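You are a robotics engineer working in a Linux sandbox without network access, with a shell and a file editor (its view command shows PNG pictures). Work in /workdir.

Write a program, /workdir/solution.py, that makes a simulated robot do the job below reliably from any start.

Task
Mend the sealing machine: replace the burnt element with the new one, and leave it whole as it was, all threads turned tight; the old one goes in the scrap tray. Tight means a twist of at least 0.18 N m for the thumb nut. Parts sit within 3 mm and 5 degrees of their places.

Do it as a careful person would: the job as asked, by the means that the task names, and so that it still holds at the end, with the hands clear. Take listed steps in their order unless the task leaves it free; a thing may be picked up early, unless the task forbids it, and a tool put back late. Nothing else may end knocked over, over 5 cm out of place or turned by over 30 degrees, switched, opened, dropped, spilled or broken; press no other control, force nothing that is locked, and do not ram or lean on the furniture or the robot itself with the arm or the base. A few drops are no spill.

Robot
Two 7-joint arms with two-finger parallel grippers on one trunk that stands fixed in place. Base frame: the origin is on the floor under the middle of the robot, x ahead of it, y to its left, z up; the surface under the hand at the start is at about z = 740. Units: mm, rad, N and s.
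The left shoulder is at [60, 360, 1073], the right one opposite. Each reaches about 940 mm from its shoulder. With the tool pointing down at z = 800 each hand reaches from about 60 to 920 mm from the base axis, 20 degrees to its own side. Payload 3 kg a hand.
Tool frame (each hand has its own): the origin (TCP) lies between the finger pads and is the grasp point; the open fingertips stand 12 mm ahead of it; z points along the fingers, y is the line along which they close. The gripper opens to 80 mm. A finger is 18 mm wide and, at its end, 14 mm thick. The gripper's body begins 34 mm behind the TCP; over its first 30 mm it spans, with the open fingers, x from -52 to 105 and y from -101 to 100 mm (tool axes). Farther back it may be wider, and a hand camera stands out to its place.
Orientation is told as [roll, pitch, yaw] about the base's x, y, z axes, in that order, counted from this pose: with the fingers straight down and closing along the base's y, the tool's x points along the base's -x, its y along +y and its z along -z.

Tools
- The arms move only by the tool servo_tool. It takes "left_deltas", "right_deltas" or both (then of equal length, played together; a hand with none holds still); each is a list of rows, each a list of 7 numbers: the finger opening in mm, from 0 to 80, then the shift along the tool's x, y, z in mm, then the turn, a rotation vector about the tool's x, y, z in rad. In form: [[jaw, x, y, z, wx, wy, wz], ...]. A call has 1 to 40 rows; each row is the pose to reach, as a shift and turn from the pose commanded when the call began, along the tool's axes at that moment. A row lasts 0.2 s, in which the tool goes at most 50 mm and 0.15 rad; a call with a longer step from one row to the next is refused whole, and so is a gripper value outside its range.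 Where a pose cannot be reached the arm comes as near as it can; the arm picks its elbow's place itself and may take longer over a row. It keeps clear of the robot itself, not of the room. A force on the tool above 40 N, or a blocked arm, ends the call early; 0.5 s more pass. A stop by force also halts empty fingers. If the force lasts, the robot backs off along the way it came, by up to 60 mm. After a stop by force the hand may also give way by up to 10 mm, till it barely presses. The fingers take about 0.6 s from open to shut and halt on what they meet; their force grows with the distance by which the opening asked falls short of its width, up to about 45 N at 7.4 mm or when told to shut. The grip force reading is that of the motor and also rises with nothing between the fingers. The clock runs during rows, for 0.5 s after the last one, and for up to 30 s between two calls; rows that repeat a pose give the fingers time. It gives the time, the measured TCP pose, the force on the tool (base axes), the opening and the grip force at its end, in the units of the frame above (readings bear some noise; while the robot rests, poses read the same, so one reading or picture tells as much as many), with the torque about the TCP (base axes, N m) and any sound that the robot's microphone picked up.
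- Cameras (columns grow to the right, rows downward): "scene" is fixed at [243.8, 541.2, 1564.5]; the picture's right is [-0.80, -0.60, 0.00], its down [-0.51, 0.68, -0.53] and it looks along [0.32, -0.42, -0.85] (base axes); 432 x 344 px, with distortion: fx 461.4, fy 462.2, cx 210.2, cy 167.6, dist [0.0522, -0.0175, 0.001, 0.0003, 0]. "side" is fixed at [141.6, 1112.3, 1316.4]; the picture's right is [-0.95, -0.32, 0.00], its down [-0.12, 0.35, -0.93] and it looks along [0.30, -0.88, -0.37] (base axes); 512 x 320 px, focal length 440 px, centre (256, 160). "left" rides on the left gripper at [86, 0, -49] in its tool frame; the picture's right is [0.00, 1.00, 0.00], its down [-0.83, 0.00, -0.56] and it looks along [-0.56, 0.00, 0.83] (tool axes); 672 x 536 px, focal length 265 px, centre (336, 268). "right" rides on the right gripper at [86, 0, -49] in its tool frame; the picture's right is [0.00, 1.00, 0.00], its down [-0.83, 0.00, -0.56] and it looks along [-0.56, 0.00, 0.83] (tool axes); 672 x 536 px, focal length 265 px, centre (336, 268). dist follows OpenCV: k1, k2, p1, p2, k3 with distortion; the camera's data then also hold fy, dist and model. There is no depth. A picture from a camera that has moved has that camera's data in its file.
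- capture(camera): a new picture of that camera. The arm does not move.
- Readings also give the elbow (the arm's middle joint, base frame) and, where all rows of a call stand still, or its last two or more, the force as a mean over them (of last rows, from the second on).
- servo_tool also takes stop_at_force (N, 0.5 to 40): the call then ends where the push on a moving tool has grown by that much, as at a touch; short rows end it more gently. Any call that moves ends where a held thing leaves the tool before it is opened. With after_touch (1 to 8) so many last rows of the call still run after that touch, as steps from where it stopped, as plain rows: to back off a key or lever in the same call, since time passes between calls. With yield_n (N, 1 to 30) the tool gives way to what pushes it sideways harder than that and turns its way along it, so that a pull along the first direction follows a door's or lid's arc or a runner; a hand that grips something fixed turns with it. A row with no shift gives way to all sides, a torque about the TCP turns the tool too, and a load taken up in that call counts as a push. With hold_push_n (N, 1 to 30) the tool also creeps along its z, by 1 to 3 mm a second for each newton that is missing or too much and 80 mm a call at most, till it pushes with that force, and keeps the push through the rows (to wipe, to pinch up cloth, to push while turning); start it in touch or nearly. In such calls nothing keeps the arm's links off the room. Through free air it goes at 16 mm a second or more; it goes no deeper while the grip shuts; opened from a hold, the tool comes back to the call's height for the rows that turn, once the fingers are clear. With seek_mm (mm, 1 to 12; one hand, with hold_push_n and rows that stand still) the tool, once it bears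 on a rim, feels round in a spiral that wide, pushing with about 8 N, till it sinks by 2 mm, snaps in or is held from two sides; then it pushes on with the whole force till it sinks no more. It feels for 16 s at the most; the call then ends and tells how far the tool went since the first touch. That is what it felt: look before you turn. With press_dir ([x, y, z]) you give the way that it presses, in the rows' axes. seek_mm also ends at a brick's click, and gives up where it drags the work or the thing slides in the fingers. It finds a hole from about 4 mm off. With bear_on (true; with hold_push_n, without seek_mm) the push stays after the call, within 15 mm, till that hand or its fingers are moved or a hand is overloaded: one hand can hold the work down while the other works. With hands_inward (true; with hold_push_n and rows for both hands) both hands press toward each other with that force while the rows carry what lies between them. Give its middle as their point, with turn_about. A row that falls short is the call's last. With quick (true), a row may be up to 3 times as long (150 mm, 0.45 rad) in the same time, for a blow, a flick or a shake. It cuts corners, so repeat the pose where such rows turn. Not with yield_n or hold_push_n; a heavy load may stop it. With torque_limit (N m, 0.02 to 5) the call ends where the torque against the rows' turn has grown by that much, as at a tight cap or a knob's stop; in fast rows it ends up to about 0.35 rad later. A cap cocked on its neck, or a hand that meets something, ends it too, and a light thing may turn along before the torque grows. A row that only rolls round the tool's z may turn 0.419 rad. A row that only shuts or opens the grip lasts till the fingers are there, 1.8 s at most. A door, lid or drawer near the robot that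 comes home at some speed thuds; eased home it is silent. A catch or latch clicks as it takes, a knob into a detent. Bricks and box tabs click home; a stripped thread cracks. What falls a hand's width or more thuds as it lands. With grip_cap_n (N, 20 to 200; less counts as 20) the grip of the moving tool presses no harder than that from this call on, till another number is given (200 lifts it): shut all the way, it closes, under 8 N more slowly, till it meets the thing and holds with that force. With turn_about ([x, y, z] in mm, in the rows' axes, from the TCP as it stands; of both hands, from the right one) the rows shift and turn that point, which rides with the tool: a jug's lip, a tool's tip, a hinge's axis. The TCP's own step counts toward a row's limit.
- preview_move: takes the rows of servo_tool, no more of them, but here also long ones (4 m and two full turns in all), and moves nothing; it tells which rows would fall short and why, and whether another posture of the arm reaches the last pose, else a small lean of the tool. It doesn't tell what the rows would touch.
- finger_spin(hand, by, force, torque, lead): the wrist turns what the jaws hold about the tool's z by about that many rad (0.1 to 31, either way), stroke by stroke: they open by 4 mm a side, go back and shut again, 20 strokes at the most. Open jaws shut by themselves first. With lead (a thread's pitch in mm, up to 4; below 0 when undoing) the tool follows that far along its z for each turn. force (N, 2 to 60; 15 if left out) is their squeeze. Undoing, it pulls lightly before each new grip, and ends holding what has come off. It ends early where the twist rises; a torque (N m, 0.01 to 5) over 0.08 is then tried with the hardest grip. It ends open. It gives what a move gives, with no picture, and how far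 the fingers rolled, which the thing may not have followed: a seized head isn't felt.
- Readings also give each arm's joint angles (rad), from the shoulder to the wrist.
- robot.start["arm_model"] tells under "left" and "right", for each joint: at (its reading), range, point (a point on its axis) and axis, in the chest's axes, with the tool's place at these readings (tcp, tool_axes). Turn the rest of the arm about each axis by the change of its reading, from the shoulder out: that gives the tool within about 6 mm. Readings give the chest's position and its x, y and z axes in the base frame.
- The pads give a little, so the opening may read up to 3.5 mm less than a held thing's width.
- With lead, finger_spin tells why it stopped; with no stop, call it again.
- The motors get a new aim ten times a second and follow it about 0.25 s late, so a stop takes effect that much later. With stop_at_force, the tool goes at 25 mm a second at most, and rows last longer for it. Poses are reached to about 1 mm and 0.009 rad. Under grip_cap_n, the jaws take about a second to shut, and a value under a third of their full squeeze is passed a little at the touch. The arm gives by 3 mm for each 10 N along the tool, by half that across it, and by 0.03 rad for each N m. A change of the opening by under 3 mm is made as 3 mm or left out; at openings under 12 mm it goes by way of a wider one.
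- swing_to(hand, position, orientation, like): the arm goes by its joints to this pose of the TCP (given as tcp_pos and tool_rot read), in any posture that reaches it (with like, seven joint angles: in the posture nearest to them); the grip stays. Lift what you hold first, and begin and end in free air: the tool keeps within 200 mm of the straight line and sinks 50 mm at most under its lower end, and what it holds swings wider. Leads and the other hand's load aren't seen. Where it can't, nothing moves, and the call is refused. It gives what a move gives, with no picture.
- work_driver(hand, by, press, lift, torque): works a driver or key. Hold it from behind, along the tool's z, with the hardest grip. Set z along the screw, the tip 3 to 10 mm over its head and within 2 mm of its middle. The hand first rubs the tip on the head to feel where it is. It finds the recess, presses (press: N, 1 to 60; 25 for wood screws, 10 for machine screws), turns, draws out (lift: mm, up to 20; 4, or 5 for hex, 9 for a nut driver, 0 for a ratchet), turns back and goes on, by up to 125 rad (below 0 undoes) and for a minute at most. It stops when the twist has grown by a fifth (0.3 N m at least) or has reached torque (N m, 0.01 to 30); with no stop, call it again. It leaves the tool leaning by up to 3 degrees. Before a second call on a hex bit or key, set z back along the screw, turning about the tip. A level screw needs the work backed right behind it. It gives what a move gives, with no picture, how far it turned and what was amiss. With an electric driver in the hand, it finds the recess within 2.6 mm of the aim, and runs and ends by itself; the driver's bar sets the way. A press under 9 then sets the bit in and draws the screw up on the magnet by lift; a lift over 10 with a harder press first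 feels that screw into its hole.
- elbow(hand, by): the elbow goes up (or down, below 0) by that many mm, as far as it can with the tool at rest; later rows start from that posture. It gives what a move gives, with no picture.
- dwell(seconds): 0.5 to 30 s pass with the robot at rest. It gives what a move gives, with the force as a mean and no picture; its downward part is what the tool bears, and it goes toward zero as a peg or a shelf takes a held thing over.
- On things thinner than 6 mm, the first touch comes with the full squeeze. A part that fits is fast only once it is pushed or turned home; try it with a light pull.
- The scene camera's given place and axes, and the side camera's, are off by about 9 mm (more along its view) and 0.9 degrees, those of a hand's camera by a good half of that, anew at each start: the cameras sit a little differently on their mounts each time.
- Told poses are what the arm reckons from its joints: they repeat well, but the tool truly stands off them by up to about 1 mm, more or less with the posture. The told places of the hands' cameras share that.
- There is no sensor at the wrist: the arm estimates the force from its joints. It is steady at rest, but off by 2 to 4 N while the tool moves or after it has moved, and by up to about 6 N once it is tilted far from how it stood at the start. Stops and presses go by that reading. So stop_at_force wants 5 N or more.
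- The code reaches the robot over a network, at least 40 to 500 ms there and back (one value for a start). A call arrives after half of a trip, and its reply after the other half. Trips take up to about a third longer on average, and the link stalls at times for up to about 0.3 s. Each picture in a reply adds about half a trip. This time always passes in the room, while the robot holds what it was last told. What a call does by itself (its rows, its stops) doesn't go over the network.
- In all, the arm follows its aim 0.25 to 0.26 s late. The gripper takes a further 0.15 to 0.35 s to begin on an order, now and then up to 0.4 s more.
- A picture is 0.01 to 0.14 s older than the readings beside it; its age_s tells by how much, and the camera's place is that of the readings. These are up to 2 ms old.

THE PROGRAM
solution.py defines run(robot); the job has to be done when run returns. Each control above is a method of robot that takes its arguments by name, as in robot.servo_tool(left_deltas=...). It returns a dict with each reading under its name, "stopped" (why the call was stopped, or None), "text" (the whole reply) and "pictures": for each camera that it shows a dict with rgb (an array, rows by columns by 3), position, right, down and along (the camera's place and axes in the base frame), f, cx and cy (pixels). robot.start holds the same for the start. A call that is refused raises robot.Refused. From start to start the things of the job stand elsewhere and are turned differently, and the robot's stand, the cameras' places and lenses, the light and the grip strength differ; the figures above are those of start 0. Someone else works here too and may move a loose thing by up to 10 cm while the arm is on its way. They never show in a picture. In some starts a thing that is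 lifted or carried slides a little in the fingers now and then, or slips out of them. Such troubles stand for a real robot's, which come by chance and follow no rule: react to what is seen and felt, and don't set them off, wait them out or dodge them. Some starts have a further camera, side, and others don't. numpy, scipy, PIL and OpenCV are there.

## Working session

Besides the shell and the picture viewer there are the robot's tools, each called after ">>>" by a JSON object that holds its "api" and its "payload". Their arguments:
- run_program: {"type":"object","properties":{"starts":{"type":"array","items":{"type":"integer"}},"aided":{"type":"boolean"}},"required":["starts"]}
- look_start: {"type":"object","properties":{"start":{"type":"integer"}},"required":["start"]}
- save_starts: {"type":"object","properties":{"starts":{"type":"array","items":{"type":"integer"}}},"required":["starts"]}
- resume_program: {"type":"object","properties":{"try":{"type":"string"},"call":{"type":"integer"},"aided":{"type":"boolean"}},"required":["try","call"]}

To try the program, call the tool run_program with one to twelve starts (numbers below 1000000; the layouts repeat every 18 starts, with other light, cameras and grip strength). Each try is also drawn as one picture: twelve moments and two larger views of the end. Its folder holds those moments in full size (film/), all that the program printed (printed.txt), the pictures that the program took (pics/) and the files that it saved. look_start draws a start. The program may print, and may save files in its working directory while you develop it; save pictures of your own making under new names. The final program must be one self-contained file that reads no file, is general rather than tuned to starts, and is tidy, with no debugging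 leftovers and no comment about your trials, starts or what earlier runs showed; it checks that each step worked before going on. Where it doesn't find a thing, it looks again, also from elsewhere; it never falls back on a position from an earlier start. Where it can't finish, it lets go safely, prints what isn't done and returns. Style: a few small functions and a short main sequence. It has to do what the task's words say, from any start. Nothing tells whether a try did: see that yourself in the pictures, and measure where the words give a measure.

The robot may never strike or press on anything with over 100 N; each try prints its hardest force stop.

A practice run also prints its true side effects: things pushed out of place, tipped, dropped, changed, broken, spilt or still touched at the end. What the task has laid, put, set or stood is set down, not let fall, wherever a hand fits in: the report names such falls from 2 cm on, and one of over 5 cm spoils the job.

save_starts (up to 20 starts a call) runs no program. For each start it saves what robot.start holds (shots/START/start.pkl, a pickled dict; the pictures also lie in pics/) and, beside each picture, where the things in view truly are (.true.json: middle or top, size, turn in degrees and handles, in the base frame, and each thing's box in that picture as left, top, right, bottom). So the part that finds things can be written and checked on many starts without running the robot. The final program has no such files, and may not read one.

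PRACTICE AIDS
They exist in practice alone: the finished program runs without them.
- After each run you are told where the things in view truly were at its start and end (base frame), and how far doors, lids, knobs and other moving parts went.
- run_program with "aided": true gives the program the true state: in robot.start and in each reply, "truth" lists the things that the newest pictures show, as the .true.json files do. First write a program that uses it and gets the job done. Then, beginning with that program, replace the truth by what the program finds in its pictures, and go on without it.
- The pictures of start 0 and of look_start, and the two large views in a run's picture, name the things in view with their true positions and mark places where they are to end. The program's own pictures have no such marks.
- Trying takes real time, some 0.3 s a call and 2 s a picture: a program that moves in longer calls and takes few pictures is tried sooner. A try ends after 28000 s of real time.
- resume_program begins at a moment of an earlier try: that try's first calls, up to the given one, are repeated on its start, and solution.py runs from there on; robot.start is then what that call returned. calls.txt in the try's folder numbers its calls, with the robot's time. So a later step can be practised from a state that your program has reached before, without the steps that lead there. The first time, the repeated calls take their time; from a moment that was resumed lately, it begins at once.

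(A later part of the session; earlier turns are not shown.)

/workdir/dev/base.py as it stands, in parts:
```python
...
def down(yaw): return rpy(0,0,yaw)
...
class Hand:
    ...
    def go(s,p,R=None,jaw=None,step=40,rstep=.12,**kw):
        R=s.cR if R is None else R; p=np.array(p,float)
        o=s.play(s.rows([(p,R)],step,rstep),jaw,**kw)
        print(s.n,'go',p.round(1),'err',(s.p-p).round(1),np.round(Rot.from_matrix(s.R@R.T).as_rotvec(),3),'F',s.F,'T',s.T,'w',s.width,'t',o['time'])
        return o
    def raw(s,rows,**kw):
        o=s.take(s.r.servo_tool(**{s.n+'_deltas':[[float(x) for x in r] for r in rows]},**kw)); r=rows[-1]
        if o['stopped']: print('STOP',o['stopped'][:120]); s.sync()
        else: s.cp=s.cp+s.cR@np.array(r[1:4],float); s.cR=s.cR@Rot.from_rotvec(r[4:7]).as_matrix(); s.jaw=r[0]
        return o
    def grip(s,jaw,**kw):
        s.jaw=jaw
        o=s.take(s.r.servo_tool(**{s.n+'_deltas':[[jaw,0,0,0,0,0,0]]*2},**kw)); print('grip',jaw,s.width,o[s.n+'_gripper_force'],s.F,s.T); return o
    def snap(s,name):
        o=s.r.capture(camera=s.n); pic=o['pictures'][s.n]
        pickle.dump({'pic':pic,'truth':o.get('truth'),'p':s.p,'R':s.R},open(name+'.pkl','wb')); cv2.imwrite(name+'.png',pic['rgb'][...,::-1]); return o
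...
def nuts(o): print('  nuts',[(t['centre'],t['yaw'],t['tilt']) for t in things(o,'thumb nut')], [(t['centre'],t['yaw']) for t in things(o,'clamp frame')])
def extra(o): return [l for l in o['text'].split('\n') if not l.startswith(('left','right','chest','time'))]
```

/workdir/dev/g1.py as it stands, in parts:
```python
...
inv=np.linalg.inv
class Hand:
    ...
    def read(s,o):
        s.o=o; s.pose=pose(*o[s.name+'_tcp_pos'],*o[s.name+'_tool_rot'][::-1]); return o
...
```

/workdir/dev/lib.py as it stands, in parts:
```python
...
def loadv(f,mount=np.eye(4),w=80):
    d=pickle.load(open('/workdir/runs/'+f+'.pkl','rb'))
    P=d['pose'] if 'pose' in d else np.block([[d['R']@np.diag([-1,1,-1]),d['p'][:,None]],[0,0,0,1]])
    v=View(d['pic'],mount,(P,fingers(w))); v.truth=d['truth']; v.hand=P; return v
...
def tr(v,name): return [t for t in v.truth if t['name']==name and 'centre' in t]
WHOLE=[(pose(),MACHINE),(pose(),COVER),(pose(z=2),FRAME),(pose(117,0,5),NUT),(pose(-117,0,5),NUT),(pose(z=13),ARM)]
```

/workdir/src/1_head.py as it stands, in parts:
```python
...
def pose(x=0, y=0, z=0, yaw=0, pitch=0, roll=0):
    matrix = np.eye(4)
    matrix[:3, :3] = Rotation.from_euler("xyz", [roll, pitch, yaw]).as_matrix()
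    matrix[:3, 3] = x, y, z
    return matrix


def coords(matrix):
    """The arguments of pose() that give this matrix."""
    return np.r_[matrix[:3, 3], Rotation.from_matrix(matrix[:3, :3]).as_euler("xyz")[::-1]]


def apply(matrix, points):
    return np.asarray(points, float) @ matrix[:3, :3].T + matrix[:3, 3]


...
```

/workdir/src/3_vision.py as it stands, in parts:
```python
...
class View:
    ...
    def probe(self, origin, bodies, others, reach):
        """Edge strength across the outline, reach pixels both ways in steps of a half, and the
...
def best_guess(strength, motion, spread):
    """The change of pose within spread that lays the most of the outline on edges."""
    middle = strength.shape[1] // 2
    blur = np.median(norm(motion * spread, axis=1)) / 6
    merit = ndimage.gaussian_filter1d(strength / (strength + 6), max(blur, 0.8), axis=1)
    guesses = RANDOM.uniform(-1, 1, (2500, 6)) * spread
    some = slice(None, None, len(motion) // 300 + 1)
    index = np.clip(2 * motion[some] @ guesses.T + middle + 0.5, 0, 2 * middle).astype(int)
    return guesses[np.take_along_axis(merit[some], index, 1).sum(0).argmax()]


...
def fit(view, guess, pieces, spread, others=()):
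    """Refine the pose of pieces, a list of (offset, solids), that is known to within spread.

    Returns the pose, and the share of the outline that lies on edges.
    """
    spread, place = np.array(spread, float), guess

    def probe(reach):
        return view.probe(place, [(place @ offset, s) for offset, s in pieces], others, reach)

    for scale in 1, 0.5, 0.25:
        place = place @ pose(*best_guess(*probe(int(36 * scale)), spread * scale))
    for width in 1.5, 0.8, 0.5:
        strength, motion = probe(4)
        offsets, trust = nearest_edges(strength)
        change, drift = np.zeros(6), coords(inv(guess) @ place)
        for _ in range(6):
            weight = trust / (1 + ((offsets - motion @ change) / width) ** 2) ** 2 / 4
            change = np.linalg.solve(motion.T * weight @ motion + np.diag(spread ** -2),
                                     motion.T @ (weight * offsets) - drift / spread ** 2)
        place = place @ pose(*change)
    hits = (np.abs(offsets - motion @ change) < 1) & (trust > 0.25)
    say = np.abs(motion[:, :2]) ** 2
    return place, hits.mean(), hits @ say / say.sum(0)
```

View /workdir/v.png

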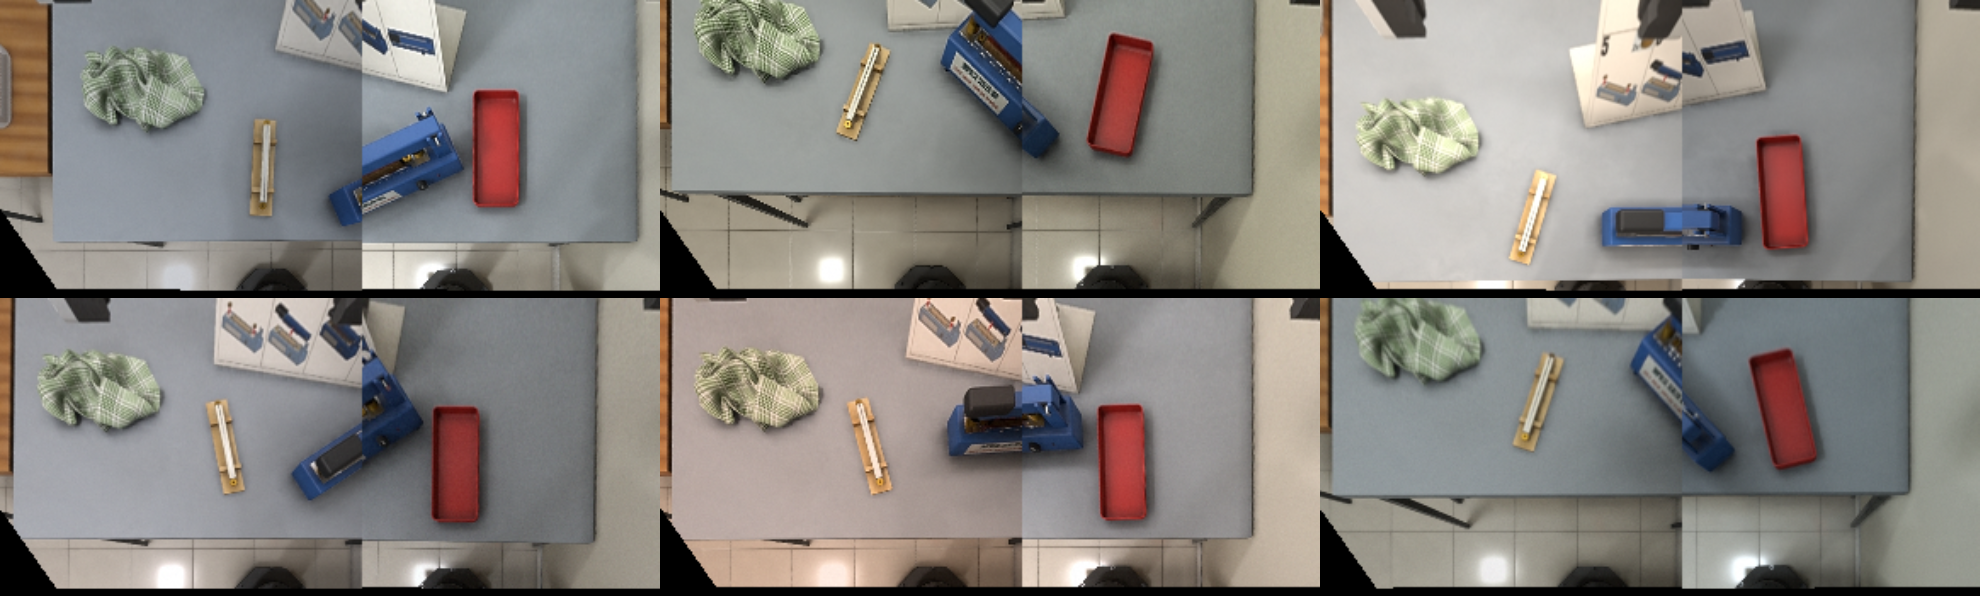

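```bash
cd /workdir; python3 - <<'E'
import re
s=open('src/3_vision.py').read()
s=s.replace('''    guesses = RANDOM.uniform(-1, 1, (2500, 6)) * spread
    some = slice(None, None, len(motion) // 300 + 1)
''','''    scaled = motion * (spread + 1e-6)
    leverage = (scaled @ inv(scaled.T @ scaled + 10 * np.eye(6)) * scaled).sum(1)
    leverage = np.minimum(leverage, 8 * leverage.mean())
    some = RANDOM.choice(len(motion), 400, p=leverage / leverage.sum())
    guesses = RANDOM.uniform(-1, 1, (2500, 6)) * spread
''')
s=s.replace('''    for scale in 1, 0.5, 0.25:
        place = place @ pose(*best_guess(*probe(int(36 * scale)), spread * scale))
''','''    for reach, scale in (36, 1), (20, 0.5), (30, np.eye(6)[0]), (10, 0.2):
        place = place @ pose(*best_guess(*probe(reach), spread * scale))
''')
open('src/3_vision.py','w').write(s)
E
cat > dev/t3.py <<'E'
exec(open('/workdir/dev/lib.py').read())
S=[1,1,1,1e3,1e3,1e3]
def solve(V,P,G,w):
    pts=np.array([[117,0,0],[-117,0,0],[0,60,0],[0,-60,0]])
    def res(x):
        X=pose(*x[:6]); M=G@pose(x[6],x[7],0,x[8])
        return np.r_[np.concatenate([(apply(v.told@X@inv(v.camera)@p,pts)-apply(M,pts)).ravel()*k for v,p,k in zip(V,P,w)]),x[:6]/[20,20,20,.03,.03,.03]]
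    r=least_squares(res,np.zeros(9),x_scale=[1,1,1,.005,.005,.005,1,1,.005]); x=r.x
    return pose(*x[:6]),G@pose(x[6],x[7],0,x[8]),np.abs(r.fun[:-6]).max()
out={}
for s in (1,4,9,13,14,16):
  for h in ('left','right'):
    V=[loadv(f'011_start{s}/{h}_{k}') for k in ('c0','c2','s','c1')]
    t=tr(V[3],'clamp frame')[0]; a=np.radians(t['yaw']); a=a if np.sin(a)<0 else a+np.pi
    G=pose(*t['centre'][:2],798,a)
    F=[fit(v,G,WHOLE,[14,14,10,.05,.015,.015]) for v in V[:3]]
    X,M,e=solve(V,[f[0] for f in F],G,[1,1,.3])
    for v in V: v.camera=v.told@X
    F=[fit(v,M,WHOLE,[2,2,2,.01,.005,.005]) for v in V]
    X,M,e=solve(V,[f[0] for f in F[:3]],G,[1,1,.3])
    for v in V: v.camera=v.told@X
    f=fit(V[3],M,WHOLE,[4,4,1,.02,.004,.004])
    out[s,h]=X,M
    print(s,h,'X',coords(X)*S,'M',(coords(inv(G)@M)*S)[[0,1,3]],'res',round(e,2),'c1',coords(inv(M)@f[0])*S,np.array([f[1] for f in F]))
    N=np.array([coords(inv(V[0].hand)@V[0].told)*0+coords(inv(inv(V[2].hand)@V[2].told)@inv(v.hand)@v.told)*S for v in V]); print('      hand-vs-pic',np.abs(N).max(0))
pickle.dump(out,open('/workdir/dev/cal011.pkl','wb'))
E
python3 dev/t3.py
```

```text
1 left X [  2.98  -1.93   8.18   2.2  -12.08  -9.12] M [ 0.03  0.13 -1.99] res 0.55 c1 [ 0.14 -0.11  0.18 -2.05 -2.45 -0.59] [0.8  0.77 0.9  0.84]
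      hand-vs-pic [0.45 0.99 0.46 3.17 7.47 3.37]
1 right X [-0.14 -0.73 12.18 -0.81  2.02 -7.32] M [-0.08 -0.67  3.83] res 0.64 c1 [-0.53  0.11 -0.26 -0.86  3.23 -0.97] [0.81 0.83 0.81 0.85]
      hand-vs-pic [1.47 1.25 0.29 5.51 1.76 4.57]
4 left X [-2.   -4.87 -3.26 -9.61  0.19  6.02] M [-0.01  1.1   1.77] res 0.34 c1 [ 0.06 -0.66  0.22 -0.21  1.09 -1.04] [0.82 0.77 0.73 0.9 ]
      hand-vs-pic [1.03 0.82 0.21 1.41 2.34 3.91]
4 right X [-0.02 -3.74  1.55 -8.48  0.84  3.07] M [-1.51  1.24  1.73] res 0.31 c1 [ 0.3  -0.13 -0.14  0.19  1.35 -0.66] [0.78 0.79 0.72 0.75]
      hand-vs-pic [0.74 1.11 0.87 2.28 4.47 1.26]
9 left X [ -1.09   0.96  -6.66   3.68 -11.04  -7.98] M [ 0.48  0.32 -5.48] res 0.38 c1 [-0.19 -0.16  0.01  1.36 -0.39  0.54] [0.77 0.74 0.87 0.92]
      hand-vs-pic [1.31 1.24 0.35 3.07 3.04 5.66]
9 right X [-1.21 -3.16 -0.3  -8.28 12.71 -5.46] M [ 0.32  0.57 -3.58] res 0.36 c1 [ 0.3   0.23  0.    1.41 -0.39 -0.74] [0.76 0.75 0.72 0.92]
      hand-vs-pic [0.75 1.89 0.78 0.87 1.4  4.42]
13 left X [  2.53  -1.51  -3.39  -4.86  -7.03 -12.13] M [-0.61 -0.72  5.04] res 0.11 c1 [ 0.39 -0.08  0.01 -0.23  0.34 -0.17] [0.78 0.8  0.8  0.82]
      hand-vs-pic [0.93 0.79 0.22 4.75 6.32 6.6 ]
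13 right X [-1.75  0.8  13.14 -9.8   8.92 -7.32] M [ 0.35 -1.73  0.32] res 0.45 c1 [-0.18  0.14  0.15 -1.03  1.69 -2.09] [0.74 0.76 0.72 0.82]
      hand-vs-pic [0.76 0.97 0.81 3.24 3.94 3.78]
14 left X [-0.72 -3.11  4.91  5.54 -3.15 -9.69] M [0.08 0.16 5.23] res 0.34 c1 [-0.01 -0.34  0.05 -0.45 -0.15 -0.08] [0.83 0.8  0.73 0.93]
      hand-vs-pic [0.55 1.02 1.03 4.89 4.29 3.29]
14 right X [ 0.09  2.24  6.79 -0.78 -2.5  -1.03] M [-0.51  1.03  7.74] res 0.3 c1 [ 0.18 -0.42 -0.24 -1.18  1.2   1.82] [0.86 0.78 0.72 0.85]
      hand-vs-pic [0.46 1.38 0.47 4.3  1.82 3.59]
16 left X [-1.1  -2.55  9.45  4.12  9.32 -1.18] M [-0.78 -0.32 -4.39] res 0.35 c1 [ 0.62 -0.28 -0.11  1.58 -0.23 -0.31] [0.69 0.65 0.63 0.79]
      hand-vs-pic [2.07 1.24 0.61 6.4  7.15 2.24]
16 right X [-5.53 -4.98 -0.9   0.36 -2.3  -2.13] M [-0.34 -0.64 -3.41] res 0.32 c1 [-0.25  0.3  -0.04  0.72  0.13 -1.54] [0.78 0.66 0.71 0.78]
      hand-vs-pic [0.27 1.1  1.11 2.29 1.19 3.42]
```

```bash
cd /workdir; cat > dev/e7.py <<'E'
def run(robot):
    L=Hand(robot,'left'); L.jaw=0; np.set_printoptions(suppress=True,precision=2)
    print(L.p,L.o['left_tool_rot'],L.width)
    L.go(L.cp+[0,0,14],step=3); nuts(L.snap('k0'))
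    L.go(L.cp-[0,0,21],step=2,stop_at_force=6); print('touch',L.p,L.F); nuts(L.snap('k1'))
    L.grip(34); nuts(L.snap('k2'))
    c=np.r_[L.p[:2],829.5]; S=1.2; tot=0
    for k in range(45):
        L.go(c,down(a0+.6),jaw=34) if k==0 else L.raw([[34,0,0,0,0,0,0]]+[[34,0,0,0,0,0,-S*i/3] for i in (1,2,3)])
        n=3 if tot<31 else 10
        o=L.raw([[0,0,0,0,0,0,0]]+[[0,0,0,S*i/n/6.283,0,0,S*i/n] for i in range(1,n+1)],torque_limit=.12)
        y=o['left_tool_rot'][2]; tot+=a0+.6-y
        print(k,'turns',round(tot/6.283,2),'z',L.p[2],L.F,L.T,L.width,o['stopped'],extra(o))
        if k%6==1: nuts(L.snap(f'k{k+3}'))
        if o['stopped']: break
    L.grip(34); L.raw([[34,0,0,0,0,0,-.3]]); L.raw([[34,0,0,0,0,0,.05]]); L.grip(0)
    for k in range(22):
        o=L.raw([[0,0,0,0,0,0,.03]]*3); print('yaw',o['left_tool_rot'][2],'T',L.T,'F',L.F,L.width,extra(o))
    L.grip(34); L.go(L.cp+[0,0,70]); nuts(L.snap('kk'))
E
cat dev/base.py dev/e7.py > solution.py; sed -n 92,98p runs/007_start0/calls.txt
```

```text
92 148.8 s servo_tool
93 151.6 s servo_tool
94 154.4 s servo_tool
95 155.5 s servo_tool
96 155.6 s capture
```

>>> {"api": "resume_program", "payload": {"try": "007_start0", "call": 95, "aided": true}}

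```text
start 0: the program ran to its end; ended at 202 s after 40 calls; force stops 0; side effects: none; picture: runs/012_start0/film.png
truly, at the start (base frame, mm): sealing machine middle [559.0, 18.0, 795.0], turned -116.0 degrees; new element middle [471.0, 330.0, 760.0], turned -15.0 degrees; tape cover middle [574.0, 33.0, 804.0], turned -116.0 degrees; clamp frame middle [574.0, 33.0, 805.0], turned -116.0 degrees; press arm middle [568.0, 22.0, 834.0], turned -116.0 degrees; thumb nut middle [626.0, 138.0, 809.0], turned -116.0 degrees; thumb nut middle [522.0, -71.0, 809.0], turned -116.0 degrees; burnt element middle [574.0, 33.0, 802.0], turned -116.0 degrees; scrap tray top [545.0, -248.0, 744.0], turned 90.0 degrees; spares rest middle [471.0, 330.0, 748.0], turned -105.0 degrees; scrap tray middle [545.0, -248.0, 752.0], turned -90.0 degrees; leaflet middle [834.0, 22.0, 873.0], turned -89.0 degrees
truly, at the end (base frame, mm): sealing machine middle [559.0, 18.0, 795.0], turned -117.0 degrees; new element middle [471.0, 330.0, 760.0], turned -15.0 degrees; tape cover middle [573.0, 33.0, 804.0], turned -116.0 degrees; clamp frame middle [573.0, 33.0, 806.0], turned -116.0 degrees; press arm middle [552.0, -420.0, 763.0], turned 180.0 degrees; thumb nut middle [626.0, 138.0, 814.0], turned 93.0 degrees; thumb nut middle [521.0, -72.0, 809.0], turned -117.0 degrees; burnt element middle [573.0, 33.0, 802.0], turned -116.0 degrees; scrap tray top [545.0, -248.0, 744.0], turned 90.0 degrees; leaflet middle [834.0, 22.0, 873.0], turned -89.0 degrees; spares rest middle [471.0, 330.0, 748.0], turned -105.0 degrees; scrap tray middle [545.0, -248.0, 752.0], turned -90.0 degrees
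 [([626.0, 137.0, 815.0], -117.0, 0), ([521.0, -72.0, 809.0], -117.0, 0)] [([573.0, 33.0, 806.0], -116.0)]
left go [626.2 137.9 829.5] err [-0.5 -0.9  0.4] [0. 0. 0.] F [-2.1  1.3  0.9] T [-0.21 -0.18 -0.04] w 34.0 t 165.1
0 turns 0.19 z 829.8 [-4.3  0.9  2.6] [-0.08 -0.24 -0.16] 24.6 None []
STOP stopped in row 4 (left hand): the torque grew by the amount asked; the commanded pose is now the measured one
1 turns 0.31 z 829.8 [-0.5  0.4  1.4] [-0.16 -0.07 -0.15] 24.2 stopped in row 4 (left hand): the torque grew by the amount asked; the commanded pose is now the measured one ['stopped in row 4 (left hand): the torque grew by the amount asked; the commanded pose is now the measured one']
  nuts [([626.0, 138.0, 814.0], 131.0, 0), ([521.0, -72.0, 809.0], -117.0, 0)] [([573.0, 33.0, 806.0], -116.0)]
grip 34 34.0 0.1 [-0.8  0.9  1.4] [-0.17 -0.05 -0.16]
grip 0 24.6 45.0 [-0.8  0.3  1.4] [-0.12 -0.16 -0.14]
yaw -1.951 T [-0.28 -0.16  0.  ] F [-0.7  1.1  1.5] 24.6 []
yaw -1.981 T [-0.16 -0.14  0.  ] F [-0.6  0.8  1.1] 24.6 []
yaw -2.011 T [-0.12 -0.08 -0.05] F [-0.2  1.   1.6] 24.6 []
yaw -2.042 T [-0.11 -0.16 -0.04] F [-1.6  1.3  2.6] 24.6 []
yaw -2.071 T [-0.13  0.13 -0.17] F [1.2 1.9 3. ] 24.6 []
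yaw -2.101 T [-0.04  0.   -0.16] F [-0.2  1.2  3.1] 24.6 []
yaw -2.133 T [-0.03 -0.25 -0.11] F [-2.1  1.3  1.4] 24.6 []
yaw -2.162 T [-0.08 -0.27 -0.07] F [-1.7  1.3  3.4] 24.6 []
yaw -2.192 T [ 0.09 -0.14 -0.1 ] F [-0.5  0.4  2.3] 24.6 []
yaw -2.223 T [ 0.04 -0.05 -0.12] F [-0.2  0.1  2.3] 24.6 []
yaw -2.253 T [-0.08 -0.08 -0.06] F [-0.8  0.4  1.5] 24.6 []
yaw -2.283 T [-0.35 -0.03 -0.1 ] F [-0.7  1.9  1.6] 24.6 []
yaw -2.314 T [-0.27 -0.04 -0.12] F [0.3 1.  1.7] 24.6 []
yaw -2.34 T [-0.24  0.02 -0.17] F [1.  1.4 1.1] 24.6 []
yaw -2.372 T [-0.18  0.08 -0.12] F [1.  1.  0.7] 24.6 []
yaw -2.402 T [-0.09  0.04 -0.15] F [0.5 0.5 1.6] 24.6 []
yaw -2.433 T [ 0.09 -0.09 -0.15] F [-0.4 -1.3  1.4] 24.6 []
yaw -2.464 T [-0.01 -0.06 -0.06] F [-1.2 -0.1  0.6] 24.6 []
yaw -2.491 T [-0.05 -0.02 -0.08] F [-0.5  0.5  1. ] 24.6 []
yaw -2.522 T [-0.12 -0.2  -0.13] F [-2.2  2.2  0.9] 24.6 []
yaw -2.554 T [-0.06 -0.05 -0.15] F [-0.2  2.   0.4] 24.6 []
yaw -2.58 T [ 0.15  0.   -0.21] F [-0.5  0.1  0.8] 24.6 []
grip 34 34.5 0.0 [-0.4  0.   0.8] [ 0.19 -0.02 -0.24]
left go [625.5 137.1 899.8] err [-0.1  0.6  0.5] [ 0.  0. -0.] F [1.  0.6 1.4] T [-0.08  0.11 -0.29] w 34.5 t 202.3
  nuts [([626.0, 138.0, 814.0], 93.0, 0), ([521.0, -72.0, 809.0], -117.0, 0)] [([573.0, 33.0, 806.0], -116.0)]
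```

```bash
cd /workdir; tail -3 runs/012_start0/calls.txt; head -12 runs/012_start0/printed.txt | cut -c1-200; cat > dev/e8.py <<'E'
def run(robot):
    L=Hand(robot,'left'); L.jaw=34; np.set_printoptions(suppress=True,precision=2)
    L.go([625.6,137.6,829],down(a0+1.5),step=20); S=np.pi; n=8
    for k in range(10):
        o=L.raw([[0,0,0,0,0,0,0]]+[[0,0,0,.5*i/n,0,0,S*i/n] for i in range(1,n+1)]+[[34,0,0,.5,0,0,S]]+[[34,0,0,.5,0,0,S-S*i/n] for i in range(1,n+1)])
    nuts(L.snap('k0'))
    L.grip(0); T=[]
    for k in range(4):
        o=L.raw([[0,0,0,0,0,0,.3*i] for i in (1,2)]); T.append(L.T[2])
    print(T,L.F); L.grip(34);  L.raw([[34,0,0,0,0,0,-.4*i] for i in range(1,7)]); nuts(L.snap('k1')); L.grip(0)
    for k in range(45):
        o=L.raw([[0,0,0,0,0,0,.07]]*2); print(o['left_tool_rot'][2],L.T[2],L.F[2],L.width,extra(o) or '',end=' | ')
        if o['stopped']: break
    L.grip(34); L.go(L.cp+[0,0,70]); nuts(L.snap('kk'))
E
cat dev/base.py dev/e8.py > solution.py
```

```text
133 201.3 s servo_tool
134 202.3 s servo_tool
135 202.3 s capture
[626.4 137.8 832.6] [-0.004, -0.005, 0.305] 24.2
left go [626.4 137.8 846.6] err [-0.4 -0.3  0. ] [0. 0. 0.] F [-1.9  0.6  0.6] T [ 0.1  -0.22 -0.17] w 24.2 t 157.1
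  nuts [([626.0, 137.0, 832.0], -116.0, 0), ([521.0, -72.0, 809.0], -117.0, 0)] [([573.0, 33.0, 806.0], -116.0)]
STOP stopped in row 10 (left hand): the force on the tool changed by as much as was asked; the 
left go [626.4 137.8 825.6] err [-0.2  0.1  3.7] [0. 0. 0.] F [-0.6  1.4  1.1] T [-0.06 -0.24 -0.07] w 24.2 t 159.9
touch [626.2 137.9 829.3] [-0.6  1.4  1.1]
  nuts [([626.0, 137.0, 815.0], -117.0, 0), ([521.0, -72.0, 809.0], -117.0, 0)] [([573.0, 33.0, 806.0], -116.0)]
grip 34 34.0 0.0 [-0.7  0.9  1.9] [-0.08 -0.26 -0.09]
  nuts [([626.0, 137.0, 815.0], -117.0, 0), ([521.0, -72.0, 809.0], -117.0, 0)] [([573.0, 33.0, 806.0], -116.0)]
left go [626.2 137.9 829.5] err [-0.5 -0.9  0.4] [0. 0. 0.] F [-2.1  1.3  0.9] T [-0.21 -0.18 -0.04] w 34.0 t 165.1
0 turns 0.19 z 829.8 [-4.3  0.9  2.6] [-0.08 -0.24 -0.16] 24.6 None []
STOP stopped in row 4 (left hand): the torque grew by the amount asked; the commanded pose is now the measured one
```

>>> {"api": "resume_program", "payload": {"try": "012_start0", "call": 134, "aided": true}}

```text
start 0: the program ran to its end; ended at 311 s after 69 calls; force stops 0; side effects: none; picture: runs/013_start0/film.png
truly, at the start (base frame, mm): sealing machine middle [559.0, 18.0, 795.0], turned -116.0 degrees; new element middle [471.0, 330.0, 760.0], turned -15.0 degrees; tape cover middle [574.0, 33.0, 804.0], turned -116.0 degrees; clamp frame middle [574.0, 33.0, 805.0], turned -116.0 degrees; press arm middle [568.0, 22.0, 834.0], turned -116.0 degrees; thumb nut middle [626.0, 138.0, 809.0], turned -116.0 degrees; thumb nut middle [522.0, -71.0, 809.0], turned -116.0 degrees; burnt element middle [574.0, 33.0, 802.0], turned -116.0 degrees; scrap tray top [545.0, -248.0, 744.0], turned 90.0 degrees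; spares rest middle [471.0, 330.0, 748.0], turned -105.0 degrees; scrap tray middle [545.0, -248.0, 752.0], turned -90.0 degrees; leaflet middle [834.0, 22.0, 873.0], turned -89.0 degrees
truly, at the end (base frame, mm): sealing machine middle [559.0, 17.0, 795.0], turned -116.0 degrees; new element middle [471.0, 330.0, 760.0], turned -15.0 degrees; tape cover middle [573.0, 32.0, 804.0], turned -117.0 degrees; clamp frame middle [573.0, 32.0, 805.0], turned -117.0 degrees; press arm middle [552.0, -420.0, 763.0], turned 180.0 degrees; thumb nut middle [625.0, 137.0, 809.0], turned -159.0 degrees; thumb nut middle [521.0, -73.0, 809.0], turned -116.0 degrees; burnt element middle [573.0, 32.0, 802.0], turned -116.0 degrees; scrap tray top [545.0, -248.0, 744.0], turned 90.0 degrees; leaflet middle [834.0, 22.0, 873.0], turned -89.0 degrees; spares rest middle [471.0, 330.0, 748.0], turned -105.0 degrees; scrap tray middle [545.0, -248.0, 752.0], turned -90.0 degrees
left go [625.6 137.6 829. ] err [-0.5 -0.6 -0.7] [-0.   -0.01  0.01] F [0.2 1.  1.8] T [ 0.06 -0.21 -0.15] w 34.5 t 206.6
  nuts [([625.0, 137.0, 809.0], 103.0, 0), ([521.0, -73.0, 809.0], -116.0, 0)] [([573.0, 32.0, 805.0], -117.0)]
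grip 0 24.2 44.3 [-1.6  2.8  2. ] [-0.2  -0.16 -0.11]
[np.float64(-0.16), np.float64(-0.32), np.float64(-0.12), np.float64(-0.12)] [-4.4 -0.4  2.5]
grip 34 34.0 0.1 [-0.2  1.1  1.8] [-0.11 -0.1  -0.13]
  nuts [([625.0, 137.0, 809.0], -34.0, 0), ([521.0, -73.0, 809.0], -116.0, 0)] [([573.0, 31.0, 805.0], -117.0)]
grip 0 24.6 45.0 [-0.1  2.5  1.1] [-0.28 -0.14 -0.3 ]
-0.599 -0.16 2.2 24.6  | -0.668 -0.16 0.6 24.6  | -0.735 -0.18 3.8 24.6  | -0.81 -0.26 0.5 24.6  | -0.876 -0.22 1.1 24.6  | -0.944 -0.05 3.6 24.6  | -1.016 -0.14 2.9 24.6  | -1.091 -0.11 0.8 24.6  | -1.157 -0.09 1.3 24.6  | -1.227 -0.07 2.2 24.6  | -1.295 -0.03 1.1 24.6  | -1.363 -0.19 1.5 24.6  | -1.436 -0.11 2.7 24.6  | -1.508 -0.13 0.6 24.6  | -1.576 -0.01 1.5 24.6  | -1.644 -0.31 0.8 24.6  | -1.714 -0.17 1.8 24.6  | -1.789 -0.19 1.1 24.6  | -1.856 -0.15 1.0 24.6  | -1.925 -0.19 2.2 24.6  | -1.997 -0.23 4.2 24.6  | -2.064 -0.14 4.5 24.6  | -2.135 -0.08 3.5 24.6  | -2.204 0.15 1.5 24.6  | -2.269 0.01 0.8 24.6  | -2.344 0.1 0.9 24.6  | -2.41 -0.04 1.5 24.6  | -2.484 0.02 0.8 24.6  | -2.551 0.03 2.0 24.6  | -2.625 -0.22 0.0 24.4  | -2.698 -0.28 0.3 24.4  | -2.766 0.05 2.7 24.2  | -2.829 0.16 1.1 24.2  | -2.897 0.14 3.7 24.2  | -2.967 0.26 2.9 24.2  | -3.033 0.24 1.0 24.2  | -3.108 0.13 1.2 24.4  | 3.107 0.2 2.9 24.4  | 3.032 -0.18 2.5 24.6  | 2.962 0.05 1.8 24.6  | 2.887 -0.21 3.1 24.4  | 2.813 -0.15 0.8 24.4  | 2.749 -0.12 3.8 24.2  | 2.686 0.24 1.2 24.2  | 2.618 0.1 2.2 24.2  | grip 34 34.3 0.1 [-1.1  2.1  2.1] [-0.05 -0.18 -0.27]
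left go [625.6 137.6 894. ] err [-0.5 -0.9 -0.2] [-0. -0.  0.] F [0.1 1.7 2.4] T [-0.05 -0.12 -0.24] w 34.3 t 310.6
  nuts [([625.0, 137.0, 809.0], -159.0, 0), ([521.0, -73.0, 809.0], -116.0, 0)] [([573.0, 32.0, 805.0], -117.0)]
```

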